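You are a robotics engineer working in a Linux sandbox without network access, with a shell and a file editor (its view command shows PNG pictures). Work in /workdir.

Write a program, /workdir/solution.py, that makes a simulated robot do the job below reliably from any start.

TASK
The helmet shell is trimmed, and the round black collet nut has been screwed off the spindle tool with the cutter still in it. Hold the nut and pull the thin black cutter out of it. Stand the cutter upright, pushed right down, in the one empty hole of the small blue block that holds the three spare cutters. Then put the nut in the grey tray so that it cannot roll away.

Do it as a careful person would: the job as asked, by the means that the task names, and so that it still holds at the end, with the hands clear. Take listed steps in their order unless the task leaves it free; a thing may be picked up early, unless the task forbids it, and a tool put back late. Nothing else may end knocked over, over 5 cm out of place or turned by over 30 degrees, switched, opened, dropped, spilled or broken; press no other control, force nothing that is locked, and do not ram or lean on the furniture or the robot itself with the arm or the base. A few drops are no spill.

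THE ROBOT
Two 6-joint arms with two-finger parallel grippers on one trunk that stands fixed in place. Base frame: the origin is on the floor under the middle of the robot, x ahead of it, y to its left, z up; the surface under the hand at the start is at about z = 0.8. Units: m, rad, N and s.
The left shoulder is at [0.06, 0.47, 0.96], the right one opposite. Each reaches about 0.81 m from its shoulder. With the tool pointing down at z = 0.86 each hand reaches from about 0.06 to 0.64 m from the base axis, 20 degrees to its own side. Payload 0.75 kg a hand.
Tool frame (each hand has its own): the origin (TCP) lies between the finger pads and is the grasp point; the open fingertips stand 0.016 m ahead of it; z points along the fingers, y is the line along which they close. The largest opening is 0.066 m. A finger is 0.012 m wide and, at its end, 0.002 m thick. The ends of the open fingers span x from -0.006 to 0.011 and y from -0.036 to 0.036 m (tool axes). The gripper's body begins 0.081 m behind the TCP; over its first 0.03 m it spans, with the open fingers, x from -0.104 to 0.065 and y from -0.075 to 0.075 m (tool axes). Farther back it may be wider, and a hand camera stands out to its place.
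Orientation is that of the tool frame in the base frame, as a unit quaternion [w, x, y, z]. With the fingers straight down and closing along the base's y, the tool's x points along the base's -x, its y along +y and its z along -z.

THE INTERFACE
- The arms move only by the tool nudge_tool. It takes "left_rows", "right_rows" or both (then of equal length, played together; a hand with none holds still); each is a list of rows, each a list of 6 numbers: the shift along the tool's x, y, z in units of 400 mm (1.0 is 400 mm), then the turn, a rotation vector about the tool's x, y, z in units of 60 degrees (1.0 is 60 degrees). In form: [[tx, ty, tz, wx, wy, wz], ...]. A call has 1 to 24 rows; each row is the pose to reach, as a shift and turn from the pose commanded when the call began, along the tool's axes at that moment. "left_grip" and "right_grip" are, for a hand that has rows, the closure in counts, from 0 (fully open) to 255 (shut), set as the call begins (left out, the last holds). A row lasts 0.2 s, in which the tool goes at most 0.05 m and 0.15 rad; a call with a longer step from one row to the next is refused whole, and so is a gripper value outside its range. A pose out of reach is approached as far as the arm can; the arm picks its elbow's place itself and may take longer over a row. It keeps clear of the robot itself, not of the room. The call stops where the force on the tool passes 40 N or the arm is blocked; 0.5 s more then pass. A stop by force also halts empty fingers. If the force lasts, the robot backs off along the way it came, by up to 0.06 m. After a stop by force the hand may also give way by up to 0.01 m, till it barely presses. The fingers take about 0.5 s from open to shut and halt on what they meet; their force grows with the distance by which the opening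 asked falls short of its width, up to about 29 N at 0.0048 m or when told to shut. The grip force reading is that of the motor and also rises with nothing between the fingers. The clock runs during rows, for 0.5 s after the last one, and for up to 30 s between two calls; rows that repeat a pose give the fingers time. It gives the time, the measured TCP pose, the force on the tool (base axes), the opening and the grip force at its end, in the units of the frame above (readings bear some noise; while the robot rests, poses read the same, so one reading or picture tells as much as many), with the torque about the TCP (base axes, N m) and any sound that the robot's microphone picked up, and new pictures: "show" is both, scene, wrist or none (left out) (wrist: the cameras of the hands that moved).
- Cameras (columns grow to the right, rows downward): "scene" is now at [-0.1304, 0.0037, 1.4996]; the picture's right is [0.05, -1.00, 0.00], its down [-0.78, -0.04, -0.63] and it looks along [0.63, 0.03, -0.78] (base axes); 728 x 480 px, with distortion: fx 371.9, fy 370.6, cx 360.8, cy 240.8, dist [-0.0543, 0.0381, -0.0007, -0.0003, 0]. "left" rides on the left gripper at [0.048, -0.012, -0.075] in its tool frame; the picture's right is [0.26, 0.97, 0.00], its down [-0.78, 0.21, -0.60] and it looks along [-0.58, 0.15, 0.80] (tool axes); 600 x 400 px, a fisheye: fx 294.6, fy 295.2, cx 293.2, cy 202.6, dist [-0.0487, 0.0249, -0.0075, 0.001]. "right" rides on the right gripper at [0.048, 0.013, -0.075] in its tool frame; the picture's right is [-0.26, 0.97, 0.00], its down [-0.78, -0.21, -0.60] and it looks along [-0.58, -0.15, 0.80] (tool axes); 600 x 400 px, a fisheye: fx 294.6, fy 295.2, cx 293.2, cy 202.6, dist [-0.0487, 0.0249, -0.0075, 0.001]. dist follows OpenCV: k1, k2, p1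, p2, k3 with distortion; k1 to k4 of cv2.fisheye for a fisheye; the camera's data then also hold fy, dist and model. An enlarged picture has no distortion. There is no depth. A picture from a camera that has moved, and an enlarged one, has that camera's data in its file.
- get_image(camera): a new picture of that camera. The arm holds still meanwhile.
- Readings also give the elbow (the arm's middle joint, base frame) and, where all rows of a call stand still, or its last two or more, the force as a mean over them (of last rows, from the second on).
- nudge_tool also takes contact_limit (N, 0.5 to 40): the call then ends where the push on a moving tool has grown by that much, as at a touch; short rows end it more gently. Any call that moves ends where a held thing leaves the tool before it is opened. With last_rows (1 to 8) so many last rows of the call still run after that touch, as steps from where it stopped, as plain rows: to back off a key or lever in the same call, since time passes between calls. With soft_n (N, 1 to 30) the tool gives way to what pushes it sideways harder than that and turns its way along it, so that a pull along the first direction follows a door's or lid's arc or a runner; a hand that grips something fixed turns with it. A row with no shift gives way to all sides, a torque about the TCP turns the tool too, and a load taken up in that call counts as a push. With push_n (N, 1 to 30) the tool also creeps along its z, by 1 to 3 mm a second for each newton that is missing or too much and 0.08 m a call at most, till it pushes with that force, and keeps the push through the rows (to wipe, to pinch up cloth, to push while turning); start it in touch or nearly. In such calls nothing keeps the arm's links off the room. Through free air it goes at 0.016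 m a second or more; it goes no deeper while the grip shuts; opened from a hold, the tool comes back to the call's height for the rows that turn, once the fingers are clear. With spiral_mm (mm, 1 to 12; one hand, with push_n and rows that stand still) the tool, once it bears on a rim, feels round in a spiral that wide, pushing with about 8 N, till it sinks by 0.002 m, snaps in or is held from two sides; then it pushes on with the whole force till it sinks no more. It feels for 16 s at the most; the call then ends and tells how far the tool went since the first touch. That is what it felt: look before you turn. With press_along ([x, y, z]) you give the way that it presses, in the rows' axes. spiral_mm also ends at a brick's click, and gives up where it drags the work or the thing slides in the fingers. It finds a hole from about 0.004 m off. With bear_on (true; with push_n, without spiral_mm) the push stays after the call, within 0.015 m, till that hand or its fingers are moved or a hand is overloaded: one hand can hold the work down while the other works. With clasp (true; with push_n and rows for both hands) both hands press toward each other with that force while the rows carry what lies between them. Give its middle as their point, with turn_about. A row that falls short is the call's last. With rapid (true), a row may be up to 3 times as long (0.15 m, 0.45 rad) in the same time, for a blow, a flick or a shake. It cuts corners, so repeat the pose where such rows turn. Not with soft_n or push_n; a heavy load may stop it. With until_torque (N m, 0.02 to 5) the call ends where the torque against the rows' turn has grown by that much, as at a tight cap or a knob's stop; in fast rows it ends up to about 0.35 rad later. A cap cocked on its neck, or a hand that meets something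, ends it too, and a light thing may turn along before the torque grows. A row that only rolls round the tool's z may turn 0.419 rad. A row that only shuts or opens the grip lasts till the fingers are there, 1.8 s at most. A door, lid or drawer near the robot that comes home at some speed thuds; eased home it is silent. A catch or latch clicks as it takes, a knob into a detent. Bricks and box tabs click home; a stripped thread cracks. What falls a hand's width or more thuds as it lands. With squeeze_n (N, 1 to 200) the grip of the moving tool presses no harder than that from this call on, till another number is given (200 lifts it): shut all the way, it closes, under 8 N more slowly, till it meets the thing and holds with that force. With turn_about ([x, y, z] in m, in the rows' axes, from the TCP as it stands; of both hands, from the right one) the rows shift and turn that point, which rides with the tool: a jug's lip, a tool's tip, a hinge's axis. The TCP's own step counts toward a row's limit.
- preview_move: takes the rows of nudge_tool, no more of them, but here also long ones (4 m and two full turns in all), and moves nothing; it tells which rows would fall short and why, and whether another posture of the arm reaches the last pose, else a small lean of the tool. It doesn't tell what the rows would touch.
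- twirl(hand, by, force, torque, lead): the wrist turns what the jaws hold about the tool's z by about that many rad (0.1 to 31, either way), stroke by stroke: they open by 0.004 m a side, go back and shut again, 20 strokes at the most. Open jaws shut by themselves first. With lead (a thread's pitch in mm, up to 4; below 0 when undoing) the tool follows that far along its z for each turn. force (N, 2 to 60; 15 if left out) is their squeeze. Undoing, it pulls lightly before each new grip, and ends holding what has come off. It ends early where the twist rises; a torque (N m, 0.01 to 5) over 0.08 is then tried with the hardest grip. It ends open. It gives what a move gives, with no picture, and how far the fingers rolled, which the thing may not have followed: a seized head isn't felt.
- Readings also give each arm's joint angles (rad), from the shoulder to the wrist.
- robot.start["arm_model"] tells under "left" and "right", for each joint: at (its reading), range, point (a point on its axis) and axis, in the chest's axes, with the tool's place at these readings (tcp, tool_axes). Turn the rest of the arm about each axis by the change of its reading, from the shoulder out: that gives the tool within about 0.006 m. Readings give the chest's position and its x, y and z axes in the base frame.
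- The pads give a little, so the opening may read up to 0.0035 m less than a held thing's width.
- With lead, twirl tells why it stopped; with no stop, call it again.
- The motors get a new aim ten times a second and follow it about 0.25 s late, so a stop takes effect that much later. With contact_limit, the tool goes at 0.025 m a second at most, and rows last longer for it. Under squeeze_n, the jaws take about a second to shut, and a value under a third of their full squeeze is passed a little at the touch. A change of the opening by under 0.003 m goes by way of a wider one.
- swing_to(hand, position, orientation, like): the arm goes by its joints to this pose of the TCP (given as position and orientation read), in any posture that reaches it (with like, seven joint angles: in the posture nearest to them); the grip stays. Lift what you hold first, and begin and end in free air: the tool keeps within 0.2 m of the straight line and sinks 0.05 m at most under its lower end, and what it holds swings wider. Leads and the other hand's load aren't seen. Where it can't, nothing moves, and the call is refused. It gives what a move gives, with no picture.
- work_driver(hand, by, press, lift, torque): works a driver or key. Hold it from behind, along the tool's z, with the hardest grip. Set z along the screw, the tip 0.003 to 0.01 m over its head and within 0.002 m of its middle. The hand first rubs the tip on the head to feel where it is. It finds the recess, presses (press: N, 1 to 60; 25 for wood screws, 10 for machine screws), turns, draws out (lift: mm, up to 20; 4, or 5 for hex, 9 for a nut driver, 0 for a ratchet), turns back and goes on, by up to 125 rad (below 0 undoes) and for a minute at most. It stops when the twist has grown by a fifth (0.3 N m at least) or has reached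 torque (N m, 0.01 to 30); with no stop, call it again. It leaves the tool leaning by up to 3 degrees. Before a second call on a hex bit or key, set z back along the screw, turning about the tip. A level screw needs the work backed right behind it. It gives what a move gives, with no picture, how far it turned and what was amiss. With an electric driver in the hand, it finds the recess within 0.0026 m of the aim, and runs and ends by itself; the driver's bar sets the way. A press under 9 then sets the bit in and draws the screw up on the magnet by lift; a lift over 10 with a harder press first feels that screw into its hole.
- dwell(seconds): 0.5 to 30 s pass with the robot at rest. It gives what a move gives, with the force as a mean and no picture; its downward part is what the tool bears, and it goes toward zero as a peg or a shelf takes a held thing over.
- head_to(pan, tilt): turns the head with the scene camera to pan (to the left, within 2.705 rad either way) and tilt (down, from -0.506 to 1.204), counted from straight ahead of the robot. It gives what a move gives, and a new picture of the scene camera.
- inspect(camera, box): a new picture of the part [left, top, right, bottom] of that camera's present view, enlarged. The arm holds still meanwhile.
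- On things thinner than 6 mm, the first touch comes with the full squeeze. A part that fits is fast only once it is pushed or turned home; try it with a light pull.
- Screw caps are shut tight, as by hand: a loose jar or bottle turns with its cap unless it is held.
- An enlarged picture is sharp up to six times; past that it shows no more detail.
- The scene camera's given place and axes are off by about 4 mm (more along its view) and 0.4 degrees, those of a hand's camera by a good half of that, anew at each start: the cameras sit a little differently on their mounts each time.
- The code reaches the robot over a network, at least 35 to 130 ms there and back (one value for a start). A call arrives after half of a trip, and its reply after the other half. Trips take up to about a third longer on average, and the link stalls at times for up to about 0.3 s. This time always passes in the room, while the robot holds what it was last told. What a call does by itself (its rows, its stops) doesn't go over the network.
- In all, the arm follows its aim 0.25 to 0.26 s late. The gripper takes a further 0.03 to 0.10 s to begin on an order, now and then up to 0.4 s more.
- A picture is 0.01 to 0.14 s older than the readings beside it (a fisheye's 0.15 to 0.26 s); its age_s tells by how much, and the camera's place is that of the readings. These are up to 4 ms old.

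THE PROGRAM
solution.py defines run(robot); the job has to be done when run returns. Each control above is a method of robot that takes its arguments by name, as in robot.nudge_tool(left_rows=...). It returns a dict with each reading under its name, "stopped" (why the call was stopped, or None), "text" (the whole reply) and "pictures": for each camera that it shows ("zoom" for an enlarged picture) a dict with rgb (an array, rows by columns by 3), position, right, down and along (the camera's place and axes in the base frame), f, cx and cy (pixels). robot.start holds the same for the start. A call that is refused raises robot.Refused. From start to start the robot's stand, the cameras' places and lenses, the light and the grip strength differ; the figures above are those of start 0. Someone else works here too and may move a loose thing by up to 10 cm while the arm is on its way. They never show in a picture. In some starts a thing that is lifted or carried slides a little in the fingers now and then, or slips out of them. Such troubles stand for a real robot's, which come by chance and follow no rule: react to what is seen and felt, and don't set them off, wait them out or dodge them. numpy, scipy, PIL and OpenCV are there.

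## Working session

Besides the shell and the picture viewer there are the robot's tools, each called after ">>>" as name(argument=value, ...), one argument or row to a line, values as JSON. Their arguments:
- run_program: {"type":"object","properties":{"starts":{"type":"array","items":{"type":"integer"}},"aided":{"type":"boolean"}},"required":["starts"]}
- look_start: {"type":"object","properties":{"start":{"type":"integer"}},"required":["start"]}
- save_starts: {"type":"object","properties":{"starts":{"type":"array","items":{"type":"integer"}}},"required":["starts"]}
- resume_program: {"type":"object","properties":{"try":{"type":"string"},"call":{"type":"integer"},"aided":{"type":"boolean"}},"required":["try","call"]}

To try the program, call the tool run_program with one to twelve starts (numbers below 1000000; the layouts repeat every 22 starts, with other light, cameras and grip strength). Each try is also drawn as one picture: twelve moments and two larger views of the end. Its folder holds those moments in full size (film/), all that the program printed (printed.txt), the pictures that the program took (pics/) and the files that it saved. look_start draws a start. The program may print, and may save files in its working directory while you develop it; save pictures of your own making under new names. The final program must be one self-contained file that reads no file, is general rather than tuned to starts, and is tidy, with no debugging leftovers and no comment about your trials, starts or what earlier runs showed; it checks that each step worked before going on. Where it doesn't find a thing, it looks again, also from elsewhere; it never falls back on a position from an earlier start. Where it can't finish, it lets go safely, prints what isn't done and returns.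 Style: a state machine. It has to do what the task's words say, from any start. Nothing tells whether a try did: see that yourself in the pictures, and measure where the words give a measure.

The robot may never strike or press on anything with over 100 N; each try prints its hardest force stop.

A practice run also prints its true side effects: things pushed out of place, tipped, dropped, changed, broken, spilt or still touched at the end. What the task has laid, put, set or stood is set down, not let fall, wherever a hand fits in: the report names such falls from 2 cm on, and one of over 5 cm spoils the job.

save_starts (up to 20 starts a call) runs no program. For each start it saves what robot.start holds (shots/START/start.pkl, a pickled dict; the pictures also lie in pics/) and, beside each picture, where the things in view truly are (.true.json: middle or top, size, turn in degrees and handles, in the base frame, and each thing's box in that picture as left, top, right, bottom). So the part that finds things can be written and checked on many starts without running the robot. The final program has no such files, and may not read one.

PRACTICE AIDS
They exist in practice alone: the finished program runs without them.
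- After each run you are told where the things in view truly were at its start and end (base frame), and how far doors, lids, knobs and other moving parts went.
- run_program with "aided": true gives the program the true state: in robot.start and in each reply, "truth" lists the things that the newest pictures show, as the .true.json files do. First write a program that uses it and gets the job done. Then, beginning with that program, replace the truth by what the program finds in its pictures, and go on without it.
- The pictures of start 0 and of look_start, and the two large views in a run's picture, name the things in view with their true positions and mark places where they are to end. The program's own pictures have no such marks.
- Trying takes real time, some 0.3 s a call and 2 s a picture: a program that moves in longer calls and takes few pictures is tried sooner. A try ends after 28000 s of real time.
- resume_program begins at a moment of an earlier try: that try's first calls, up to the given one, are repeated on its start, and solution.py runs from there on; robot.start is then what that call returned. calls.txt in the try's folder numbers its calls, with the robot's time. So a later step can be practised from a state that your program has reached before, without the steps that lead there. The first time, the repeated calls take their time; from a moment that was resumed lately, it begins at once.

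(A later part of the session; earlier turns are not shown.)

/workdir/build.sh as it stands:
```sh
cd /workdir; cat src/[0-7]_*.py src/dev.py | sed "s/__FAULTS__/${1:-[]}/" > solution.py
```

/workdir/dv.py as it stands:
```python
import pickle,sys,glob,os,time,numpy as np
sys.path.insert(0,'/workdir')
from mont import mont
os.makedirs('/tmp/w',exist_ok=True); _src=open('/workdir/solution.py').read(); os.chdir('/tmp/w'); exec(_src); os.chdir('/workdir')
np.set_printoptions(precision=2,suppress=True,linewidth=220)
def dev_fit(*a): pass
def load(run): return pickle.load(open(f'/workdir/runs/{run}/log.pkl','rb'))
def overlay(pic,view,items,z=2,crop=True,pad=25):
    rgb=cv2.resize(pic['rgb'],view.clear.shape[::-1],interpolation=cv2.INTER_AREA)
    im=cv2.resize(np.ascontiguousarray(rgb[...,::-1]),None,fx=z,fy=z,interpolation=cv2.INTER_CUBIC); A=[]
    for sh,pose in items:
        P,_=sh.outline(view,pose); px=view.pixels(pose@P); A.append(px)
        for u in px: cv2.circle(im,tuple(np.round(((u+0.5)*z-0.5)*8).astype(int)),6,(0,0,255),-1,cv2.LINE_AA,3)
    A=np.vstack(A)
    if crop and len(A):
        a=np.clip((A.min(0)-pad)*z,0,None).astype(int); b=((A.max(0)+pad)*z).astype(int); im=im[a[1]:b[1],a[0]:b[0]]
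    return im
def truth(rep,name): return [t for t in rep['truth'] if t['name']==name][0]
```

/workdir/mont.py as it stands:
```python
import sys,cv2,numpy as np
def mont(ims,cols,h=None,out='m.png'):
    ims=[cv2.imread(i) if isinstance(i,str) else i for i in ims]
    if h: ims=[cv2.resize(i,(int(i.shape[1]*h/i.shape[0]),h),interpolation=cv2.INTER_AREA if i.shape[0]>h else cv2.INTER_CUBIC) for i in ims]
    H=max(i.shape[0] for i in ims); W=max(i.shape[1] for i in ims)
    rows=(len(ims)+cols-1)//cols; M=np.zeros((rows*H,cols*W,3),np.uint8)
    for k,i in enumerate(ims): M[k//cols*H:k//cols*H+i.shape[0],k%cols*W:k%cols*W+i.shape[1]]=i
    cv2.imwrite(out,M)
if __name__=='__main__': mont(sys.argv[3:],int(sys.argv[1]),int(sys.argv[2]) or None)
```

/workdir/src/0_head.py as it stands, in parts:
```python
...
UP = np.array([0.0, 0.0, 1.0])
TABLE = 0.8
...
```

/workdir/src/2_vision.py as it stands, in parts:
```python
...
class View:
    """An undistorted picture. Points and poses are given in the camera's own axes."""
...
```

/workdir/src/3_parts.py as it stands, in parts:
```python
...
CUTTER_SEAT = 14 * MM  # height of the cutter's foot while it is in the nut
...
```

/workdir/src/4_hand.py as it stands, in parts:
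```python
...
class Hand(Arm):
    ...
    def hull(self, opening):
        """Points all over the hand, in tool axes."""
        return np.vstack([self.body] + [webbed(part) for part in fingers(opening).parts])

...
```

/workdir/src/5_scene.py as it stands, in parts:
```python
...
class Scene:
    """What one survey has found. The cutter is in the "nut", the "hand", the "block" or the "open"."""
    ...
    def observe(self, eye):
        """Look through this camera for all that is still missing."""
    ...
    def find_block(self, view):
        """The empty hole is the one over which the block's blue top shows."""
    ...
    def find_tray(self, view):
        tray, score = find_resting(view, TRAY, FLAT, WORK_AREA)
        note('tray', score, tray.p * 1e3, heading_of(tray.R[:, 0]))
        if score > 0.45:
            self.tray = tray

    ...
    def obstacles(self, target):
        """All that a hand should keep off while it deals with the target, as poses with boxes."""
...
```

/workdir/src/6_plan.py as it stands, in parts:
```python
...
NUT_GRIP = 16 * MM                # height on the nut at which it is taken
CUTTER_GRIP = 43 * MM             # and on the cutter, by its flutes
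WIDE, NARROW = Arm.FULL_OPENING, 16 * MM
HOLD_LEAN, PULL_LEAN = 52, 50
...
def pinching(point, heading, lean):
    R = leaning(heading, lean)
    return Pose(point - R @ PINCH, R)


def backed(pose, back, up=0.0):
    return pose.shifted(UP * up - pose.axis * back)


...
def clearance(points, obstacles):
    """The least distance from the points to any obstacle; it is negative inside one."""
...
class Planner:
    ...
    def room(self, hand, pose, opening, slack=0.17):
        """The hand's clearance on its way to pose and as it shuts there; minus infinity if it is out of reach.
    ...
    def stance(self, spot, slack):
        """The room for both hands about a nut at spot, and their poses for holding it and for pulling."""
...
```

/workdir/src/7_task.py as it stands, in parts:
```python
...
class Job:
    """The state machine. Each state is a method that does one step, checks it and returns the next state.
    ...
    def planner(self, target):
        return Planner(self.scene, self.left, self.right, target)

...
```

>>> run_program(
  starts=[32,29,26,25,24,23],
)

```text
start 32: the program ran to its end; ended at 191 s after 126 calls; force stops 0; side effects: collet nut was let fall 5 cm into its place; picture: runs/024_start32/film.png
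truly, at the start (base frame, m): collet nut middle [0.47, -0.05, 0.812], turned -90.0 degrees; black router burr middle [0.47, -0.05, 0.839], turned -90.0 degrees; fourth burr stand hole top [0.45, 0.075, 0.808], turned -90.0 degrees; scrap tray middle [0.45, -0.24, 0.822], turned -90.0 degrees; thick router burr middle [0.45, 0.105, 0.833], turned -90.0 degrees; slim router burr middle [0.45, 0.135, 0.833], turned -90.0 degrees; medium router burr middle [0.45, 0.165, 0.833], turned -90.0 degrees; burr stand middle [0.45, 0.12, 0.815], turned -90.0 degrees; toggle clamp lever middle [0.629, -0.347, 0.917], turned to -0.0 degrees (shut 0.0, open 62.0); spindle tool middle [0.69, 0.091, 0.867], turned 0.0 degrees; toggle clamp arm middle [0.768, -0.347, 0.916], turned to 0.0 degrees (shut -1.0, open 100.0)
truly, at the end (base frame, m): collet nut middle [0.425, -0.18, 0.816], turned -81.0 degrees; black router burr middle [0.448, 0.074, 0.833], turned -22.0 degrees; fourth burr stand hole top [0.449, 0.075, 0.808], turned -90.0 degrees; scrap tray middle [0.45, -0.24, 0.822], turned -90.0 degrees; medium router burr middle [0.45, 0.165, 0.833], turned -90.0 degrees; slim router burr middle [0.45, 0.135, 0.833], turned -90.0 degrees; thick router burr middle [0.45, 0.105, 0.833], turned -90.0 degrees; burr stand middle [0.45, 0.12, 0.815], turned -90.0 degrees; toggle clamp lever middle [0.629, -0.347, 0.917], turned to -0.0 degrees (shut 0.0, open 62.0)
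truly, parts that move: toggle clamp lever turns from 0 (shut) to 62 (open) degrees: -0 at the start, -0 to -0 on the way, -0 at the end; toggle clamp arm turns from -1 (shut) to 100 (open) degrees: 0 at the start, 0 to 0 on the way, 0 at the end
Setback in stow_nut: dev slip.
Setback in stow_nut: the nut is not where it was seen.
Done: the cutter stands in the block and the nut stands in the tray.

start 29: the program ran to its end; ended at 203 s after 127 calls; force stops 0; side effects: none; picture: runs/024_start29/film.png
truly, at the start (base frame, m): collet nut middle [0.47, -0.05, 0.812], turned -90.0 degrees; black router burr middle [0.47, -0.05, 0.839], turned -90.0 degrees; fourth burr stand hole top [0.45, 0.075, 0.808], turned -90.0 degrees; scrap tray middle [0.45, -0.24, 0.822], turned -90.0 degrees; thick router burr middle [0.45, 0.105, 0.833], turned -90.0 degrees; slim router burr middle [0.45, 0.135, 0.833], turned -90.0 degrees; medium router burr middle [0.45, 0.165, 0.833], turned -90.0 degrees; burr stand middle [0.45, 0.12, 0.815], turned -90.0 degrees; toggle clamp lever middle [0.629, -0.347, 0.917], turned to -0.0 degrees (shut 0.0, open 62.0)
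truly, at the end (base frame, m): collet nut middle [0.436, -0.267, 0.816], turned -45.0 degrees; black router burr middle [0.449, 0.075, 0.833], turned -33.0 degrees; fourth burr stand hole top [0.45, 0.075, 0.808], turned -90.0 degrees; scrap tray middle [0.451, -0.24, 0.822], turned -90.0 degrees; medium router burr middle [0.45, 0.165, 0.833], turned -90.0 degrees; slim router burr middle [0.45, 0.135, 0.833], turned -90.0 degrees; thick router burr middle [0.45, 0.105, 0.833], turned -90.0 degrees; toggle clamp lever middle [0.629, -0.347, 0.917], turned to -0.0 degrees (shut 0.0, open 62.0); burr stand middle [0.45, 0.12, 0.815], turned -90.0 degrees
truly, parts that move: toggle clamp lever turns from 0 (shut) to 62 (open) degrees: -0 at the start, -0 to -0 on the way, -0 at the end; toggle clamp arm turns from -1 (shut) to 100 (open) degrees: 0 at the start, 0 to 0 on the way, 0 at the end
Setback in fetch_nut: the nut has slipped out.
Setback in stow_nut: dev slip.
Setback in stow_nut: the right arm was stopped: stopped in row 5 (right hand): the held thing left the tool; the commanded pose is now the measured one.
Done: the cutter stands in the block and the nut stands in the tray.

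start 26: the program ran to its end; ended at 294 s after 206 calls; force stops 0; side effects: collet nut was let fall 5 cm into its place; picture: runs/024_start26/film.png
truly, at the start (base frame, m): collet nut middle [0.47, -0.05, 0.812], turned -90.0 degrees; black router burr middle [0.47, -0.05, 0.839], turned -90.0 degrees; fourth burr stand hole top [0.45, 0.075, 0.808], turned -90.0 degrees; scrap tray middle [0.45, -0.24, 0.822], turned -90.0 degrees; thick router burr middle [0.45, 0.105, 0.833], turned -90.0 degrees; slim router burr middle [0.45, 0.135, 0.833], turned -90.0 degrees; medium router burr middle [0.45, 0.165, 0.833], turned -90.0 degrees; burr stand middle [0.45, 0.12, 0.815], turned -90.0 degrees; toggle clamp lever middle [0.629, -0.347, 0.917], turned to -0.0 degrees (shut 0.0, open 62.0)
truly, at the end (base frame, m): collet nut middle [0.4, -0.274, 0.824], turned -28.0 degrees; black router burr middle [0.447, 0.074, 0.833], turned -27.0 degrees; fourth burr stand hole top [0.448, 0.076, 0.808], turned -91.0 degrees; scrap tray middle [0.449, -0.241, 0.822], turned -90.0 degrees; medium router burr middle [0.45, 0.166, 0.833], turned -91.0 degrees; slim router burr middle [0.449, 0.136, 0.833], turned -91.0 degrees; thick router burr middle [0.449, 0.106, 0.833], turned -91.0 degrees; burr stand middle [0.449, 0.121, 0.815], turned -91.0 degrees; toggle clamp lever middle [0.629, -0.347, 0.917], turned to -0.0 degrees (shut 0.0, open 62.0)
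truly, parts that move: toggle clamp lever turns from 0 (shut) to 62 (open) degrees: -0 at the start, -0 to -0 on the way, -0 at the end; toggle clamp arm turns from -1 (shut) to 100 (open) degrees: 0 at the start, 0 to 0 on the way, 0 at the end
Setback in stow_nut: dev slip.
Setback in stand_nut: no hand can get at the nut.
Setback in stand_nut: no hand can get at the nut.
Setback in stand_nut: no hand can get at the nut.
Setback in stand_nut: no hand can get at the nut.
Setback in stand_nut: no hand can get at the nut.
Setback in stand_nut: no hand can get at the nut.
Not done: the nut is not in the tray.

start 25: the program ran to its end; ended at 206 s after 129 calls; force stops 0; side effects: collet nut was dropped, not set down; collet nut was let fall 6 cm into its place; picture: runs/024_start25/film.png
truly, at the start (base frame, m): collet nut middle [0.47, 0.0, 0.812], turned -90.0 degrees; black router burr middle [0.47, 0.0, 0.839], turned -90.0 degrees; fourth burr stand hole top [0.45, 0.125, 0.808], turned -90.0 degrees; scrap tray middle [0.45, -0.19, 0.822], turned -90.0 degrees; thick router burr middle [0.45, 0.155, 0.833], turned -90.0 degrees; slim router burr middle [0.45, 0.185, 0.833], turned -90.0 degrees; medium router burr middle [0.45, 0.215, 0.833], turned -90.0 degrees; burr stand middle [0.45, 0.17, 0.815], turned -90.0 degrees; toggle clamp lever middle [0.629, -0.297, 0.917], turned to -0.0 degrees (shut 0.0, open 62.0); spindle tool middle [0.69, 0.141, 0.867], turned 0.0 degrees; toggle clamp arm middle [0.768, -0.297, 0.916], turned to 0.0 degrees (shut -1.0, open 100.0)
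truly, at the end (base frame, m): collet nut middle [0.437, -0.133, 0.816], turned -82.0 degrees; black router burr middle [0.451, 0.122, 0.833], turned -11.0 degrees; fourth burr stand hole top [0.45, 0.124, 0.808], turned -90.0 degrees; scrap tray middle [0.45, -0.19, 0.822], turned -90.0 degrees; medium router burr middle [0.45, 0.214, 0.833], turned -90.0 degrees; slim router burr middle [0.45, 0.184, 0.833], turned -90.0 degrees; thick router burr middle [0.45, 0.154, 0.833], turned -90.0 degrees; burr stand middle [0.45, 0.169, 0.815], turned -90.0 degrees; toggle clamp lever middle [0.629, -0.297, 0.917], turned to -0.0 degrees (shut 0.0, open 62.0)
truly, parts that move: toggle clamp lever turns from 0 (shut) to 62 (open) degrees: -0 at the start, -0 to -0 on the way, -0 at the end; toggle clamp arm turns from -1 (shut) to 100 (open) degrees: 0 at the start, 0 to 0 on the way, 0 at the end
Setback in stow_nut: dev slip.
Setback in stow_nut: the nut is not where it was seen.
Done: the cutter stands in the block and the nut stands in the tray.

start 24: the program ran to its end; ended at 239 s after 145 calls; force stops 0; side effects: none; picture: runs/024_start24/film.png
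truly, at the start (base frame, m): collet nut middle [0.47, 0.05, 0.812], turned -90.0 degrees; black router burr middle [0.47, 0.05, 0.839], turned -90.0 degrees; fourth burr stand hole top [0.45, 0.175, 0.808], turned -90.0 degrees; scrap tray middle [0.45, -0.14, 0.822], turned -90.0 degrees; thick router burr middle [0.45, 0.205, 0.833], turned -90.0 degrees; slim router burr middle [0.45, 0.235, 0.833], turned -90.0 degrees; medium router burr middle [0.45, 0.265, 0.833], turned -90.0 degrees; burr stand middle [0.45, 0.22, 0.815], turned -90.0 degrees; toggle clamp lever middle [0.629, -0.247, 0.917], turned to -0.0 degrees (shut 0.0, open 62.0)
truly, at the end (base frame, m): collet nut middle [0.379, -0.058, 0.857], turned -104.0 degrees; black router burr middle [0.451, 0.173, 0.833], turned -70.0 degrees; fourth burr stand hole top [0.451, 0.175, 0.808], turned -90.0 degrees; scrap tray middle [0.45, -0.14, 0.822], turned -90.0 degrees; medium router burr middle [0.45, 0.265, 0.833], turned -90.0 degrees; slim router burr middle [0.45, 0.235, 0.833], turned -90.0 degrees; thick router burr middle [0.451, 0.205, 0.833], turned -90.0 degrees; burr stand middle [0.451, 0.22, 0.815], turned -90.0 degrees; toggle clamp lever middle [0.629, -0.247, 0.917], turned to -0.0 degrees (shut 0.0, open 62.0)
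truly, parts that move: toggle clamp lever turns from 0 (shut) to 62 (open) degrees: -0 at the start, -0 to -0 on the way, -0 at the end; toggle clamp arm turns from -1 (shut) to 100 (open) degrees: 0 at the start, 0 to 0 on the way, 0 at the end
Setback in stow_nut: the nut is not where it was seen.
Setback in stow_nut: the right arm was stopped: stopped in row 5 (right hand): the held thing left the tool; the commanded pose is now the measured one.
Setback in stow_nut: dev slip.
Setback in stow_nut: no hand can get at the nut.
Done: the cutter stands in the block and the nut stands in the tray.

start 23: the program ran to its end; ended at 231 s after 153 calls; force stops 0; side effects: none; picture: runs/024_start23/film.png
truly, at the start (base frame, m): collet nut middle [0.47, -0.05, 0.812], turned -90.0 degrees; black router burr middle [0.47, -0.05, 0.839], turned -90.0 degrees; fourth burr stand hole top [0.45, 0.075, 0.808], turned -90.0 degrees; scrap tray middle [0.45, -0.24, 0.822], turned -90.0 degrees; thick router burr middle [0.45, 0.105, 0.833], turned -90.0 degrees; slim router burr middle [0.45, 0.135, 0.833], turned -90.0 degrees; medium router burr middle [0.45, 0.165, 0.833], turned -90.0 degrees; burr stand middle [0.45, 0.12, 0.815], turned -90.0 degrees; spindle tool middle [0.69, 0.091, 0.867], turned 0.0 degrees; toggle clamp lever middle [0.629, -0.347, 0.917], turned to -0.0 degrees (shut 0.0, open 62.0)
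truly, at the end (base frame, m): collet nut middle [0.452, -0.233, 0.816], turned -88.0 degrees; black router burr middle [0.448, 0.075, 0.833], turned -5.0 degrees; fourth burr stand hole top [0.449, 0.076, 0.808], turned -90.0 degrees; scrap tray middle [0.451, -0.24, 0.822], turned -90.0 degrees; medium router burr middle [0.45, 0.166, 0.833], turned -90.0 degrees; slim router burr middle [0.45, 0.136, 0.833], turned -90.0 degrees; thick router burr middle [0.449, 0.106, 0.833], turned -90.0 degrees; toggle clamp lever middle [0.629, -0.347, 0.917], turned to -0.0 degrees (shut 0.0, open 62.0); burr stand middle [0.449, 0.121, 0.815], turned -90.0 degrees
truly, parts that move: toggle clamp lever turns from 0 (shut) to 62 (open) degrees: -0 at the start, -0 to -0 on the way, -0 at the end; toggle clamp arm turns from -1 (shut) to 100 (open) degrees: 0 at the start, 0 to 0 on the way, 0 at the end
Setback in stow_nut: dev slip.
Done: the cutter stands in the block and the nut stands in the tray.
```

```bash
cd /workdir && for s in 32 25; do grep -A22 "FAULT rim" runs/024_start$s/notes.txt | grep "nut by\|fit .* nut" | cut -c1-160; done; grep -h "foot\|lowered" runs/024_*/notes.txt | tr '\n' ' '; python mont.py 4 330 $(ls runs/024_start32/fit_*nut.jpg | tail -2) $(ls runs/024_start25/fit_*nut.jpg | tail -2)
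```

```text
[115] nut by right ([ 431.1 -186.3  828.5] h57 l15) ([ 454.  -244.6  828.5] h10 l15)
[118] fit right nut 0.48 s0.5 [ 0.3  0.  -0.2 -1.2 -0.7 -0.4] [ 0.3  1.9 -0. ] [ 0.  0. -0.]
[118] fit right nut 0.52 s0.7 [-0.2 -0.1 -0.2 -0.2 -0.6  0.3] [ 0.4 -0.1  0.1] [-0.8  4.2  7.2]
[120] fit right nut 0.40 s1.0 [-0.2  0.2 -0.1  0.1  0.4 -0.6] [ 1.8 -1.1 -0.3] [ 0.  0. -0.]
[120] fit right nut 0.42 s0.9 [-0.4  0.2 -0.   0.7  0.1  0.2] [ 1.  -2.  -0.6] [ 3.4 -3.4  2.6]
[116] nut by right ([ 436.6 -143.   828.4] h101 l30) ([ 445.8 -196.2  828.4] h5 l30)
[120] fit right nut 0.44 s2.8 [-2.8 -0.6 -0.2  2.   3.   3.2] [  4.8 -10.6   2.3] [-0. -0.  0.]
[120] fit right nut 0.55 s1.8 [-1.  -1.1 -0.3 -1.   1.5  0.2] [-0.3 -5.7  1.7] [-12.   -8.7  -1.7]
[122] fit right nut 0.46 s3.9 [-1.2  1.8 -0.7  3.9  2.   1.8] [ 2.6 -1.1 -4.2] [-0.  -0.  -0.1]
[122] fit right nut 0.26 s1.2 [ 0.7 -0.2 -0.5 -1.3  0.2  0.1] [-1.2  4.4  0. ] [ 1.1 -1.5  1.6]
[74] foot [-1.  -0.4  0.8] [1.5 1.1 0. ] [82] lowered [  1.   -0.1 -20.9] [74] foot [ 0.2 -1.   1.3] [ 1.8 -1.4  0. ] [82] lowered [  1.8  -1.7 -21.9] [75] foot [-0.9 -1.   0.8] [0.5 0.2 0. ] [83] lowered [  1.1  -1.1 -21.6] [73] foot [ 0.3 -2.2  3.3] [-0.2  0.9  0. ] [82] lowered [ -0.9   0.6 -22.1] [71] foot [ 0.5 -2.5  4.5] [-0.4  0.3  0. ] [80] lowered [ -0.6   0.7 -22.8] [76] foot [ 0.3  0.5 -0.9] [ 0.7 -0.1  0. ] [84] lowered [ -0.8  -0.7 -22.2] 
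```

View /workdir/m.png

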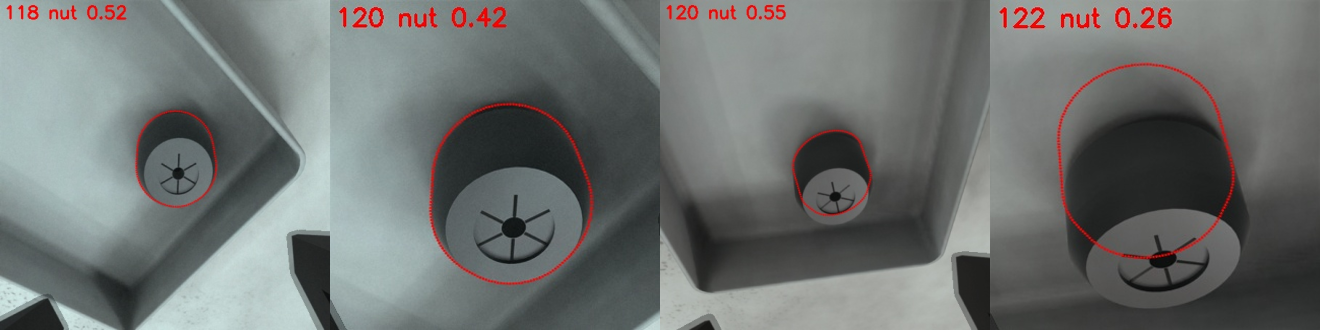

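```bash
cd /workdir && sh build.sh
```

```text
(no output)
```

>>> run_program(
  starts=[37,38,39,40,41,42,43,44,45,46,47,48],
)

```text
start 37: the program ran to its end; ended at 186 s after 118 calls; force stops 0; side effects: none; picture: runs/025_start37/film.png
truly, at the start (base frame, m): collet nut middle [0.47, 0.05, 0.812], turned -90.0 degrees; black router burr middle [0.47, 0.05, 0.839], turned -90.0 degrees; fourth burr stand hole top [0.45, 0.175, 0.808], turned -90.0 degrees; scrap tray middle [0.45, -0.14, 0.822], turned -90.0 degrees; thick router burr middle [0.45, 0.205, 0.833], turned -90.0 degrees; slim router burr middle [0.45, 0.235, 0.833], turned -90.0 degrees; medium router burr middle [0.45, 0.265, 0.833], turned -90.0 degrees; burr stand middle [0.45, 0.22, 0.815], turned -90.0 degrees; toggle clamp lever middle [0.629, -0.247, 0.917], turned to -0.0 degrees (shut 0.0, open 62.0); spindle tool middle [0.69, 0.191, 0.867], turned 0.0 degrees
truly, at the end (base frame, m): collet nut middle [0.459, -0.139, 0.816], turned -178.0 degrees; black router burr middle [0.45, 0.173, 0.833], turned -68.0 degrees; fourth burr stand hole top [0.449, 0.173, 0.808], turned -91.0 degrees; scrap tray middle [0.45, -0.14, 0.822], turned -90.0 degrees; medium router burr middle [0.451, 0.263, 0.833], turned -91.0 degrees; slim router burr middle [0.45, 0.233, 0.833], turned -91.0 degrees; thick router burr middle [0.45, 0.203, 0.833], turned -91.0 degrees; burr stand middle [0.45, 0.218, 0.815], turned -91.0 degrees; toggle clamp lever middle [0.629, -0.247, 0.917], turned to -0.0 degrees (shut 0.0, open 62.0)
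truly, parts that move: toggle clamp lever turns from 0 (shut) to 62 (open) degrees: -0 at the start, -0 to -0 on the way, -0 at the end; toggle clamp arm turns from -1 (shut) to 100 (open) degrees: 0 at the start, 0 to 0 on the way, 0 at the end
Done: the cutter stands in the block and the nut stands in the tray.

start 38: the program ran to its end; ended at 191 s after 127 calls; force stops 0; side effects: none; picture: runs/025_start38/film.png
truly, at the start (base frame, m): collet nut middle [0.47, 0.05, 0.812], turned -90.0 degrees; black router burr middle [0.47, 0.05, 0.839], turned -90.0 degrees; fourth burr stand hole top [0.45, 0.175, 0.808], turned -90.0 degrees; scrap tray middle [0.45, -0.14, 0.822], turned -90.0 degrees; thick router burr middle [0.45, 0.205, 0.833], turned -90.0 degrees; slim router burr middle [0.45, 0.235, 0.833], turned -90.0 degrees; medium router burr middle [0.45, 0.265, 0.833], turned -90.0 degrees; burr stand middle [0.45, 0.22, 0.815], turned -90.0 degrees; toggle clamp lever middle [0.629, -0.247, 0.917], turned to -0.0 degrees (shut 0.0, open 62.0)
truly, at the end (base frame, m): collet nut middle [0.453, -0.136, 0.816], turned -177.0 degrees; black router burr middle [0.45, 0.173, 0.833], turned -69.0 degrees; fourth burr stand hole top [0.451, 0.173, 0.808], turned -90.0 degrees; scrap tray middle [0.451, -0.14, 0.822], turned -90.0 degrees; medium router burr middle [0.451, 0.263, 0.833], turned -90.0 degrees; slim router burr middle [0.451, 0.233, 0.833], turned -90.0 degrees; thick router burr middle [0.451, 0.203, 0.833], turned -90.0 degrees; burr stand middle [0.451, 0.218, 0.815], turned -90.0 degrees; toggle clamp lever middle [0.629, -0.247, 0.917], turned to -0.0 degrees (shut 0.0, open 62.0)
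truly, parts that move: toggle clamp lever turns from 0 (shut) to 62 (open) degrees: -0 at the start, -0 to -0 on the way, -0 at the end; toggle clamp arm turns from -1 (shut) to 100 (open) degrees: 0 at the start, 0 to 0 on the way, 0 at the end
Done: the cutter stands in the block and the nut stands in the tray.

start 39: the program ran to its end; ended at 198 s after 125 calls; force stops 0; side effects: none; picture: runs/025_start39/film.png
truly, at the start (base frame, m): collet nut middle [0.47, 0.05, 0.812], turned -90.0 degrees; black router burr middle [0.47, 0.05, 0.839], turned -90.0 degrees; fourth burr stand hole top [0.45, 0.175, 0.808], turned -90.0 degrees; scrap tray middle [0.45, -0.14, 0.822], turned -90.0 degrees; thick router burr middle [0.45, 0.205, 0.833], turned -90.0 degrees; slim router burr middle [0.45, 0.235, 0.833], turned -90.0 degrees; medium router burr middle [0.45, 0.265, 0.833], turned -90.0 degrees; burr stand middle [0.45, 0.22, 0.815], turned -90.0 degrees; toggle clamp lever middle [0.629, -0.247, 0.917], turned to -0.0 degrees (shut 0.0, open 62.0); spindle tool middle [0.69, 0.191, 0.867], turned 0.0 degrees
truly, at the end (base frame, m): collet nut middle [0.455, -0.13, 0.816], turned -176.0 degrees; black router burr middle [0.451, 0.174, 0.833], turned -68.0 degrees; fourth burr stand hole top [0.45, 0.175, 0.808], turned -90.0 degrees; scrap tray middle [0.451, -0.139, 0.822], turned -90.0 degrees; medium router burr middle [0.45, 0.265, 0.833], turned -90.0 degrees; slim router burr middle [0.45, 0.235, 0.833], turned -90.0 degrees; thick router burr middle [0.45, 0.205, 0.833], turned -90.0 degrees; burr stand middle [0.45, 0.22, 0.815], turned -90.0 degrees; toggle clamp lever middle [0.629, -0.247, 0.917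], turned to -0.0 degrees (shut 0.0, open 62.0)
truly, parts that move: toggle clamp lever turns from 0 (shut) to 62 (open) degrees: -0 at the start, -0 to -0 on the way, -0 at the end; toggle clamp arm turns from -1 (shut) to 100 (open) degrees: 0 at the start, 0 to 0 on the way, 0 at the end
Done: the cutter stands in the block and the nut stands in the tray.

start 40: the program ran to its end; ended at 185 s after 118 calls; force stops 0; side effects: none; picture: runs/025_start40/film.png
truly, at the start (base frame, m): collet nut middle [0.47, 0.05, 0.812], turned -90.0 degrees; black router burr middle [0.47, 0.05, 0.839], turned -90.0 degrees; fourth burr stand hole top [0.45, 0.175, 0.808], turned -90.0 degrees; scrap tray middle [0.45, -0.14, 0.822], turned -90.0 degrees; thick router burr middle [0.45, 0.205, 0.833], turned -90.0 degrees; toggle clamp lever middle [0.629, -0.247, 0.917], turned to -0.0 degrees (shut 0.0, open 62.0); slim router burr middle [0.45, 0.235, 0.833], turned -90.0 degrees; burr stand middle [0.45, 0.22, 0.815], turned -90.0 degrees; medium router burr middle [0.45, 0.265, 0.833], turned -90.0 degrees
truly, at the end (base frame, m): collet nut middle [0.449, -0.137, 0.816], turned -178.0 degrees; black router burr middle [0.449, 0.176, 0.833], turned -69.0 degrees; fourth burr stand hole top [0.45, 0.175, 0.808], turned -90.0 degrees; scrap tray middle [0.45, -0.14, 0.822], turned -90.0 degrees; medium router burr middle [0.45, 0.265, 0.833], turned -90.0 degrees; slim router burr middle [0.45, 0.235, 0.833], turned -90.0 degrees; thick router burr middle [0.45, 0.205, 0.833], turned -90.0 degrees; burr stand middle [0.45, 0.22, 0.815], turned -90.0 degrees; toggle clamp lever middle [0.629, -0.247, 0.917], turned to -0.0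 degrees (shut 0.0, open 62.0)
truly, parts that move: toggle clamp lever turns from 0 (shut) to 62 (open) degrees: -0 at the start, -0 to -0 on the way, -0 at the end; toggle clamp arm turns from -1 (shut) to 100 (open) degrees: 0 at the start, 0 to 0 on the way, 0 at the end
Done: the cutter stands in the block and the nut stands in the tray.

start 41: the program ran to its end; ended at 187 s after 120 calls; force stops 0; side effects: none; picture: runs/025_start41/film.png
truly, at the start (base frame, m): collet nut middle [0.47, 0.05, 0.812], turned -90.0 degrees; black router burr middle [0.47, 0.05, 0.839], turned -90.0 degrees; fourth burr stand hole top [0.45, 0.175, 0.808], turned -90.0 degrees; scrap tray middle [0.45, -0.14, 0.822], turned -90.0 degrees; thick router burr middle [0.45, 0.205, 0.833], turned -90.0 degrees; slim router burr middle [0.45, 0.235, 0.833], turned -90.0 degrees; burr stand middle [0.45, 0.22, 0.815], turned -90.0 degrees; medium router burr middle [0.45, 0.265, 0.833], turned -90.0 degrees; toggle clamp lever middle [0.629, -0.247, 0.917], turned to -0.0 degrees (shut 0.0, open 62.0)
truly, at the end (base frame, m): collet nut middle [0.452, -0.135, 0.816], turned -176.0 degrees; black router burr middle [0.45, 0.175, 0.833], turned -68.0 degrees; fourth burr stand hole top [0.45, 0.175, 0.808], turned -90.0 degrees; scrap tray middle [0.45, -0.14, 0.822], turned -90.0 degrees; medium router burr middle [0.45, 0.265, 0.833], turned -90.0 degrees; slim router burr middle [0.45, 0.235, 0.833], turned -90.0 degrees; thick router burr middle [0.45, 0.205, 0.833], turned -90.0 degrees; burr stand middle [0.45, 0.22, 0.815], turned -90.0 degrees; toggle clamp lever middle [0.629, -0.247, 0.917], turned to -0.0 degrees (shut 0.0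, open 62.0)
truly, parts that move: toggle clamp lever turns from 0 (shut) to 62 (open) degrees: -0 at the start, -0 to -0 on the way, -0 at the end; toggle clamp arm turns from -1 (shut) to 100 (open) degrees: 0 at the start, 0 to 0 on the way, 0 at the end
Done: the cutter stands in the block and the nut stands in the tray.

start 42: the program ran to its end; ended at 189 s after 122 calls; force stops 0; side effects: none; picture: runs/025_start42/film.png
truly, at the start (base frame, m): collet nut middle [0.47, 0.05, 0.812], turned -90.0 degrees; black router burr middle [0.47, 0.05, 0.839], turned -90.0 degrees; fourth burr stand hole top [0.45, 0.175, 0.808], turned -90.0 degrees; scrap tray middle [0.45, -0.14, 0.822], turned -90.0 degrees; thick router burr middle [0.45, 0.205, 0.833], turned -90.0 degrees; slim router burr middle [0.45, 0.235, 0.833], turned -90.0 degrees; burr stand middle [0.45, 0.22, 0.815], turned -90.0 degrees; medium router burr middle [0.45, 0.265, 0.833], turned -90.0 degrees; toggle clamp lever middle [0.629, -0.247, 0.917], turned to -0.0 degrees (shut 0.0, open 62.0); spindle tool middle [0.69, 0.191, 0.867], turned 0.0 degrees
truly, at the end (base frame, m): collet nut middle [0.447, -0.131, 0.816], turned -176.0 degrees; black router burr middle [0.45, 0.175, 0.833], turned -71.0 degrees; fourth burr stand hole top [0.45, 0.173, 0.808], turned -90.0 degrees; scrap tray middle [0.45, -0.14, 0.822], turned -90.0 degrees; medium router burr middle [0.45, 0.263, 0.833], turned -90.0 degrees; slim router burr middle [0.45, 0.233, 0.833], turned -90.0 degrees; thick router burr middle [0.45, 0.203, 0.833], turned -90.0 degrees; burr stand middle [0.45, 0.218, 0.815], turned -90.0 degrees; toggle clamp lever middle [0.629, -0.247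, 0.917], turned to -0.0 degrees (shut 0.0, open 62.0)
truly, parts that move: toggle clamp lever turns from 0 (shut) to 62 (open) degrees: -0 at the start, -0 to -0 on the way, -0 at the end; toggle clamp arm turns from -1 (shut) to 100 (open) degrees: 0 at the start, 0 to 0 on the way, 0 at the end
Done: the cutter stands in the block and the nut stands in the tray.

start 43: the program ran to its end; ended at 222 s after 139 calls; force stops 0; side effects: none; picture: runs/025_start43/film.png
truly, at the start (base frame, m): collet nut middle [0.47, 0.05, 0.812], turned -90.0 degrees; black router burr middle [0.47, 0.05, 0.839], turned -90.0 degrees; fourth burr stand hole top [0.45, 0.175, 0.808], turned -90.0 degrees; scrap tray middle [0.45, -0.14, 0.822], turned -90.0 degrees; thick router burr middle [0.45, 0.205, 0.833], turned -90.0 degrees; slim router burr middle [0.45, 0.235, 0.833], turned -90.0 degrees; medium router burr middle [0.45, 0.265, 0.833], turned -90.0 degrees; burr stand middle [0.45, 0.22, 0.815], turned -90.0 degrees; toggle clamp lever middle [0.629, -0.247, 0.917], turned to -0.0 degrees (shut 0.0, open 62.0)
truly, at the end (base frame, m): collet nut middle [0.458, -0.132, 0.816], turned -179.0 degrees; black router burr middle [0.45, 0.174, 0.833], turned -69.0 degrees; fourth burr stand hole top [0.449, 0.175, 0.808], turned -90.0 degrees; scrap tray middle [0.45, -0.14, 0.822], turned -90.0 degrees; medium router burr middle [0.45, 0.265, 0.833], turned -90.0 degrees; slim router burr middle [0.45, 0.235, 0.833], turned -90.0 degrees; thick router burr middle [0.449, 0.205, 0.833], turned -90.0 degrees; burr stand middle [0.449, 0.22, 0.815], turned -90.0 degrees; toggle clamp lever middle [0.629, -0.247, 0.917], turned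 to -0.0 degrees (shut 0.0, open 62.0)
truly, parts that move: toggle clamp lever turns from 0 (shut) to 62 (open) degrees: -0 at the start, -0 to -0 on the way, -0 at the end; toggle clamp arm turns from -1 (shut) to 100 (open) degrees: 0 at the start, 0 to 0 on the way, 0 at the end
Setback in fetch_nut: the nut has slipped out.
Setback in stow_nut: the right arm was stopped: stopped in row 11 (right hand): the held thing left the tool; the commanded pose is now the measured one.
Done: the cutter stands in the block and the nut stands in the tray.

start 44: the program ran to its end; ended at 209 s after 135 calls; force stops 0; side effects: none; picture: runs/025_start44/film.png
truly, at the start (base frame, m): collet nut middle [0.47, 0.0, 0.812], turned -90.0 degrees; black router burr middle [0.47, 0.0, 0.839], turned -90.0 degrees; fourth burr stand hole top [0.45, 0.125, 0.808], turned -90.0 degrees; scrap tray middle [0.45, -0.19, 0.822], turned -90.0 degrees; thick router burr middle [0.45, 0.155, 0.833], turned -90.0 degrees; slim router burr middle [0.45, 0.185, 0.833], turned -90.0 degrees; medium router burr middle [0.45, 0.215, 0.833], turned -90.0 degrees; burr stand middle [0.45, 0.17, 0.815], turned -90.0 degrees; toggle clamp lever middle [0.629, -0.297, 0.917], turned to -0.0 degrees (shut 0.0, open 62.0); spindle tool middle [0.69, 0.141, 0.867], turned 0.0 degrees
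truly, at the end (base frame, m): collet nut middle [0.448, -0.186, 0.816], turned -97.0 degrees; black router burr middle [0.45, 0.122, 0.833], turned -71.0 degrees; fourth burr stand hole top [0.45, 0.124, 0.808], turned -90.0 degrees; scrap tray middle [0.451, -0.188, 0.822], turned -90.0 degrees; medium router burr middle [0.45, 0.214, 0.833], turned -90.0 degrees; slim router burr middle [0.45, 0.184, 0.833], turned -90.0 degrees; thick router burr middle [0.45, 0.154, 0.833], turned -90.0 degrees; burr stand middle [0.45, 0.169, 0.815], turned -90.0 degrees; toggle clamp lever middle [0.629, -0.297, 0.917], turned to -0.0 degrees (shut 0.0, open 62.0)
truly, parts that move: toggle clamp lever turns from 0 (shut) to 62 (open) degrees: -0 at the start, -0 to -0 on the way, -0 at the end; toggle clamp arm turns from -1 (shut) to 100 (open) degrees: 0 at the start, 0 to 0 on the way, 0 at the end
Setback in stow_nut: the nut is not where it was seen.
Done: the cutter stands in the block and the nut stands in the tray.

start 45: the program ran to its end; ended at 224 s after 139 calls; force stops 0; side effects: none; picture: runs/025_start45/film.png
truly, at the start (base frame, m): collet nut middle [0.47, -0.05, 0.812], turned -90.0 degrees; black router burr middle [0.47, -0.05, 0.839], turned -90.0 degrees; fourth burr stand hole top [0.45, 0.075, 0.808], turned -90.0 degrees; scrap tray middle [0.45, -0.24, 0.822], turned -90.0 degrees; thick router burr middle [0.45, 0.105, 0.833], turned -90.0 degrees; slim router burr middle [0.45, 0.135, 0.833], turned -90.0 degrees; medium router burr middle [0.45, 0.165, 0.833], turned -90.0 degrees; burr stand middle [0.45, 0.12, 0.815], turned -90.0 degrees; toggle clamp lever middle [0.629, -0.347, 0.917], turned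 to -0.0 degrees (shut 0.0, open 62.0)
truly, at the end (base frame, m): collet nut middle [0.45, -0.235, 0.816], turned -81.0 degrees; black router burr middle [0.449, 0.072, 0.833], turned -6.0 degrees; fourth burr stand hole top [0.449, 0.074, 0.808], turned -90.0 degrees; scrap tray middle [0.451, -0.24, 0.822], turned -90.0 degrees; medium router burr middle [0.45, 0.164, 0.833], turned -90.0 degrees; slim router burr middle [0.45, 0.134, 0.833], turned -90.0 degrees; toggle clamp lever middle [0.629, -0.347, 0.917], turned to -0.0 degrees (shut 0.0, open 62.0); thick router burr middle [0.449, 0.104, 0.833], turned -90.0 degrees; burr stand middle [0.45, 0.119, 0.815], turned -90.0 degrees
truly, parts that move: toggle clamp lever turns from 0 (shut) to 62 (open) degrees: -0 at the start, -0 to -0 on the way, -0 at the end; toggle clamp arm turns from -1 (shut) to 100 (open) degrees: 0 at the start, 0 to 0 on the way, 0 at the end
Setback in stow_nut: the fingers missed the nut.
Done: the cutter stands in the block and the nut stands in the tray.

start 46: the program ran to its end; ended at 413 s after 248 calls; force stops 0; side effects: none; picture: runs/025_start46/film.png
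truly, at the start (base frame, m): collet nut middle [0.47, 0.05, 0.812], turned -90.0 degrees; black router burr middle [0.47, 0.05, 0.839], turned -90.0 degrees; fourth burr stand hole top [0.45, 0.175, 0.808], turned -90.0 degrees; scrap tray middle [0.45, -0.14, 0.822], turned -90.0 degrees; thick router burr middle [0.45, 0.205, 0.833], turned -90.0 degrees; slim router burr middle [0.45, 0.235, 0.833], turned -90.0 degrees; medium router burr middle [0.45, 0.265, 0.833], turned -90.0 degrees; burr stand middle [0.45, 0.22, 0.815], turned -90.0 degrees; toggle clamp lever middle [0.629, -0.247, 0.917], turned to -0.0 degrees (shut 0.0, open 62.0)
truly, at the end (base frame, m): collet nut middle [0.443, -0.128, 0.816], turned -178.0 degrees; black router burr middle [0.451, 0.174, 0.833], turned -71.0 degrees; fourth burr stand hole top [0.451, 0.174, 0.808], turned -90.0 degrees; scrap tray middle [0.45, -0.14, 0.822], turned -90.0 degrees; medium router burr middle [0.451, 0.264, 0.833], turned -90.0 degrees; slim router burr middle [0.451, 0.234, 0.833], turned -90.0 degrees; thick router burr middle [0.451, 0.204, 0.833], turned -90.0 degrees; burr stand middle [0.451, 0.219, 0.815], turned -90.0 degrees; toggle clamp lever middle [0.629, -0.247, 0.917], turned to -0.0 degrees (shut 0.0, open 62.0)
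truly, parts that move: toggle clamp lever turns from 0 (shut) to 62 (open) degrees: -0 at the start, -0 to -0 on the way, -0 at the end; toggle clamp arm turns from -1 (shut) to 100 (open) degrees: 0 at the start, 0 to 0 on the way, 0 at the end
Done: the cutter stands in the block and the nut stands in the tray.

start 47: the program ran to its end; ended at 193 s after 123 calls; force stops 0; side effects: none; picture: runs/025_start47/film.png
truly, at the start (base frame, m): collet nut middle [0.47, 0.0, 0.812], turned -90.0 degrees; black router burr middle [0.47, 0.0, 0.839], turned -90.0 degrees; fourth burr stand hole top [0.45, 0.125, 0.808], turned -90.0 degrees; scrap tray middle [0.45, -0.19, 0.822], turned -90.0 degrees; thick router burr middle [0.45, 0.155, 0.833], turned -90.0 degrees; slim router burr middle [0.45, 0.185, 0.833], turned -90.0 degrees; medium router burr middle [0.45, 0.215, 0.833], turned -90.0 degrees; burr stand middle [0.45, 0.17, 0.815], turned -90.0 degrees; toggle clamp lever middle [0.629, -0.297, 0.917], turned to -0.0 degrees (shut 0.0, open 62.0); spindle tool middle [0.69, 0.141, 0.867], turned 0.0 degrees
truly, at the end (base frame, m): collet nut middle [0.454, -0.181, 0.816], turned -148.0 degrees; black router burr middle [0.449, 0.124, 0.833], turned -68.0 degrees; fourth burr stand hole top [0.449, 0.124, 0.808], turned -90.0 degrees; scrap tray middle [0.452, -0.189, 0.822], turned -90.0 degrees; medium router burr middle [0.45, 0.214, 0.833], turned -91.0 degrees; slim router burr middle [0.45, 0.184, 0.833], turned -90.0 degrees; thick router burr middle [0.449, 0.154, 0.833], turned -90.0 degrees; burr stand middle [0.449, 0.169, 0.815], turned -90.0 degrees; toggle clamp lever middle [0.629, -0.297, 0.917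], turned to -0.0 degrees (shut 0.0, open 62.0)
truly, parts that move: toggle clamp lever turns from 0 (shut) to 62 (open) degrees: -0 at the start, -0 to -0 on the way, -0 at the end; toggle clamp arm turns from -1 (shut) to 100 (open) degrees: 0 at the start, 0 to 0 on the way, 0 at the end
Done: the cutter stands in the block and the nut stands in the tray.

start 48: the program ran to its end; ended at 184 s after 118 calls; force stops 0; side effects: none; picture: runs/025_start48/film.png
truly, at the start (base frame, m): collet nut middle [0.47, -0.05, 0.812], turned -90.0 degrees; black router burr middle [0.47, -0.05, 0.839], turned -90.0 degrees; fourth burr stand hole top [0.45, 0.075, 0.808], turned -90.0 degrees; scrap tray middle [0.45, -0.24, 0.822], turned -90.0 degrees; thick router burr middle [0.45, 0.105, 0.833], turned -90.0 degrees; slim router burr middle [0.45, 0.135, 0.833], turned -90.0 degrees; medium router burr middle [0.45, 0.165, 0.833], turned -90.0 degrees; toggle clamp lever middle [0.629, -0.347, 0.917], turned to -0.0 degrees (shut 0.0, open 62.0); burr stand middle [0.45, 0.12, 0.815], turned -90.0 degrees; toggle clamp arm middle [0.768, -0.347, 0.916], turned to 0.0 degrees (shut -1.0, open 100.0)
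truly, at the end (base frame, m): collet nut middle [0.454, -0.238, 0.816], turned -127.0 degrees; black router burr middle [0.45, 0.073, 0.833], turned -54.0 degrees; fourth burr stand hole top [0.45, 0.075, 0.808], turned -90.0 degrees; scrap tray middle [0.452, -0.239, 0.822], turned -90.0 degrees; medium router burr middle [0.45, 0.165, 0.833], turned -90.0 degrees; slim router burr middle [0.45, 0.135, 0.833], turned -90.0 degrees; toggle clamp lever middle [0.629, -0.347, 0.917], turned to -0.0 degrees (shut 0.0, open 62.0); thick router burr middle [0.45, 0.105, 0.833], turned -90.0 degrees; burr stand middle [0.45, 0.12, 0.815], turned -90.0 degrees
truly, parts that move: toggle clamp lever turns from 0 (shut) to 62 (open) degrees: -0 at the start, -0 to -0 on the way, -0 at the end; toggle clamp arm turns from -1 (shut) to 100 (open) degrees: 0 at the start, 0 to 0 on the way, 0 at the end
Setback in fetch_nut: the nut has slipped out.
Done: the cutter stands in the block and the nut stands in the tray.
```

```bash
cd /workdir && grep "==\|\] nut\|lowered" runs/025_start46/notes.txt | grep -v "choose\|survey" | cut -c1-130 | head -50; echo; grep -B8 -A8 SETBACK runs/025_start45/notes.txt | grep -v starts | cut -c1-150; for f in runs/025_*/notes.txt; do echo -n "$(grep -c lowered $f)/$(grep -c '== fetch' $f) "; done
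```

```text
[0] == prepare
[7] nut [454.   57.1 800. ] [  0.   0. 100.] [(0.95, 0.88), (0.95, 0.46), (0.57, 0.73)]
[7] == fetch_nut
[7] nut by left ([453.   58.1 824.4] h-46 l30) ([309.4 101.3 824.4] h-66 l30)
[33] nut [315.2  96.  800. ] [  0.   0. 100.] [(0.87, 0.8), (0.87, 0.4), (0.5, 0.69)]
[33] == fetch_nut
[33] nut by right ([314.6  94.7 824.4] h66 l30) ([309.4  98.7 824.4] h66 l30)
[58] nut [311.7 102.3 800. ] [  0.   0. 100.] [(0.83, 0.85), (0.82, 0.42), (0.55, 0.69)]
[58] == fetch_nut
[58] nut by right ([311.1 101.  824.4] h66 l30) ([309.4  98.7 824.4] h66 l30)
[85] nut [309.9 103.8 800. ] [  0.   0. 100.] [(0.85, 0.82), (0.83, 0.39), (0.55, 0.71)]
[85] == fetch_nut
[85] nut by right ([309.4 102.6 824.4] h66 l30) ([309.4  98.7 824.4] h66 l30)
[108] nut [309.  101.4 800. ] [  0.   0. 100.] [(0.84, 0.81), (0.84, 0.39), (0.55, 0.69)]
[108] == fetch_nut
[108] nut by right ([308.4 100.2 824.4] h66 l30) ([309.4  98.7 824.4] h66 l30)
[134] nut [309.4 105.1 800. ] [  0.   0. 100.] [(0.84, 0.81), (0.83, 0.38), (0.52, 0.73)]
[134] == fetch_nut
[134] nut by right ([308.8 103.9 824.4] h67 l30) ([309.4  98.7 824.4] h66 l30)
[160] nut [308.2 103.9 800. ] [  0.   0. 100.] [(0.85, 0.79), (0.84, 0.4), (0.46, 0.7)]
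[160] == pull_cutter
[189] == stand_cutter
[209] lowered [ -0.3  -0.6 -20.2]
[213] == check_cutter
[219] nut [307.1 104.3 800. ] [  0.   0. 100.] [(0.87, 0.98), (0.88, 0.46), (0.57, 0.8)]
[220] == stow_nut
[220] nut by right ([307.  104.1 824.5] h67 l22) ([ 431.8 -124.8  828.5] h3 l22)
[247] nut [ 429.3 -118.4  800. ] [  0.   0. 100.] [(0.92, 0.99), (0.93, 0.52), (0.86, 0.59)]

[93] == choose
[93] == stow_nut
[93] nut by right ([336.6  14.5 824.5] h60 l22) ([ 447.1 -235.   828.5] h1 l22)
[97] fit right nut 0.94 s0.6 [-0.   0.1 -0.1 -0.2  0.5 -0.3] [0.9 1.1 1.1] [ 0.  -0.  -0.1]
[99] fit right nut 0.89 s0.8 [-0.2  0.1 -0.3  0.1  0.5  0.3] [-0.2  2.9  0.7] [ 0.  -0.   0.2]
[103] grasp nut right 0.0
[103] SETBACK the fingers missed the nut
[103] == recover
[108] == prepare
[108] == survey
[109] block 1.0 [449.2 118.3 800. ] 89.737 [ 46.   -9.3   6.3 -12.1]
[109] tray 0.702 [ 447.3 -235.   800. ] 89.991
[110] nut [355.   67.6 800. ] [  0.   0. 100.] [(0.9, 0.98), (0.86, 0.47), (0.86, 0.54)]
[110] fit  head 0.00 s0.0 [0. 0. 0.] [0. 0. 0.]
[111] fit  head 0.93 s1.5 [-0.9 -1.4 -0.9] [ 1.  -0.8  0. ]
1/1 2/1 1/1 1/1 1/1 1/1 1/1 1/1 1/1 1/6 1/1 1/1 
```

```bash
cd /workdir && cat > b22.py <<'E'
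from dv import *
G=Scene.observe.__globals__; G['note']=lambda *a:None
for run in sys.argv[1:]:
    start,log=load(run)
    class R: pass
    R.start=start; job=Job(R)
    v=View([r['pictures']['zoom'] for c,k,r in log if c=='inspect' and k['camera']=='scene'][0],1500)
    sc=Scene(); sc.find_block(v); sc.find_tray(v); sc.cutter_in='nut'; job.scene=sc
    print(run,sc.block.p*1e3,sc.tray.p*1e3)
    pl=job.planner('nut')
    for x in (0.28,0.295,0.31,0.34,0.37):
        print(x,' '.join(f"{max(pl.stance(np.array([x,y,TABLE]),0.28)[0]*1e3,-99):4.0f}" for y in np.arange(-0.08,0.2,0.03)))
    spot=np.array([0.31,0.1,TABLE])
    for h in (-5,-15,-25,-35,-45,-55):
        hold=pinching(spot+UP*NUT_GRIP,h+150,HOLD_LEAN); pull=pinching(spot+UP*(CUTTER_SEAT+CUTTER_GRIP),h,PULL_LEAN)
        print(h,round(max(pl.room(job.right,hold,WIDE,0.15)*1e3,-99)),round(max(pl.room(job.left,pull,NARROW,0.15)*1e3,-99)),[round(clearance(np.vstack([backed(hold,b)@job.right.hull(WIDE) for b in (0,.03,.06)]),[o])*1e3) for o in pl.obstacles[:8]])
E
python b22.py 025_start46 025_start37 025_start48
```

```text
025_start46 [437.05 225.32 800.  ] [ 432.2  -125.04  800.  ]
0.28   -2   -2   -2   -1    4   17   22   24  -99  -99
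0.295   -5   -5   -5   -5    1   14   23   26  -99  -99
0.31   -5   -5   -5   -4   -4   -5    9  -99  -99  -99
0.34   -5   -5   -5   -5   -4   -5  -99  -99  -99  -99
0.37   -5   -5   -5   -5   -5  -99  -99  -99  -99  -99
-5 -99 31 [84, 120, 72, 51, 68, 18, 179, 19]
-15 -99 31 [105, 142, 69, 62, 79, 23, 168, 8]
-25 1 31 [133, 170, 64, 70, 85, 3, 162, 1]
-35 0 31 [159, 199, 58, 75, 85, 2, 151, 0]
-45 9 33 [179, 219, 50, 80, 96, 9, 147, 13]
-55 26 -99 [202, 242, 35, 86, 111, 28, 148, 26]
025_start37 [449.18 213.08 800.  ] [ 450.63 -149.62  800.  ]
0.28    2    2    2   12   23   29   26   26  -99  -99
0.295    0    0    0    2   18   31   23   30  -99  -99
0.31   -5   -5   -5    0    5    5   27  -99  -99  -99
0.34   -5   -5   -5   -3   -5   -4  -99  -99  -99  -99
0.37   -5   -5   -4   -4   -5  -99  -99  -99  -99  -99
-5 -99 31 [84, 120, 72, 41, 94, 38, 204, 37]
-15 -99 31 [105, 142, 69, 58, 100, 34, 193, 26]
-25 16 31 [133, 170, 64, 69, 108, 19, 179, 16]
-35 17 31 [159, 199, 58, 77, 105, 18, 168, 17]
-45 27 32 [179, 219, 50, 81, 114, 27, 166, 30]
-55 35 -99 [202, 242, 35, 87, 131, 48, 165, 45]
025_start48 [452.06 116.09 800.  ] [ 448.78 -246.44  800.  ]
0.28   12   26   29   28   31   31   26   26  -99  -99
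0.295    6   18   31   23   31   30   31   30  -99  -99
0.31    3   15    8   20   31   22   25  -99  -99  -99
0.34   -2   -4    8   20   24   17  -99  -99  -99  -99
0.37   -5   -5    8   20   13  -99  -99  -99  -99  -99
-5 -99 31 [84, 120, 72, 21, 151, 114, 297, 110]
-15 -99 31 [105, 142, 69, 20, 148, 104, 279, 101]
-25 20 31 [133, 170, 64, 21, 148, 100, 259, 96]
-35 25 31 [159, 199, 58, 25, 151, 90, 245, 87]
-45 34 32 [179, 219, 50, 34, 164, 92, 239, 89]
-55 35 -99 [202, 242, 35, 50, 168, 97, 240, 96]
```

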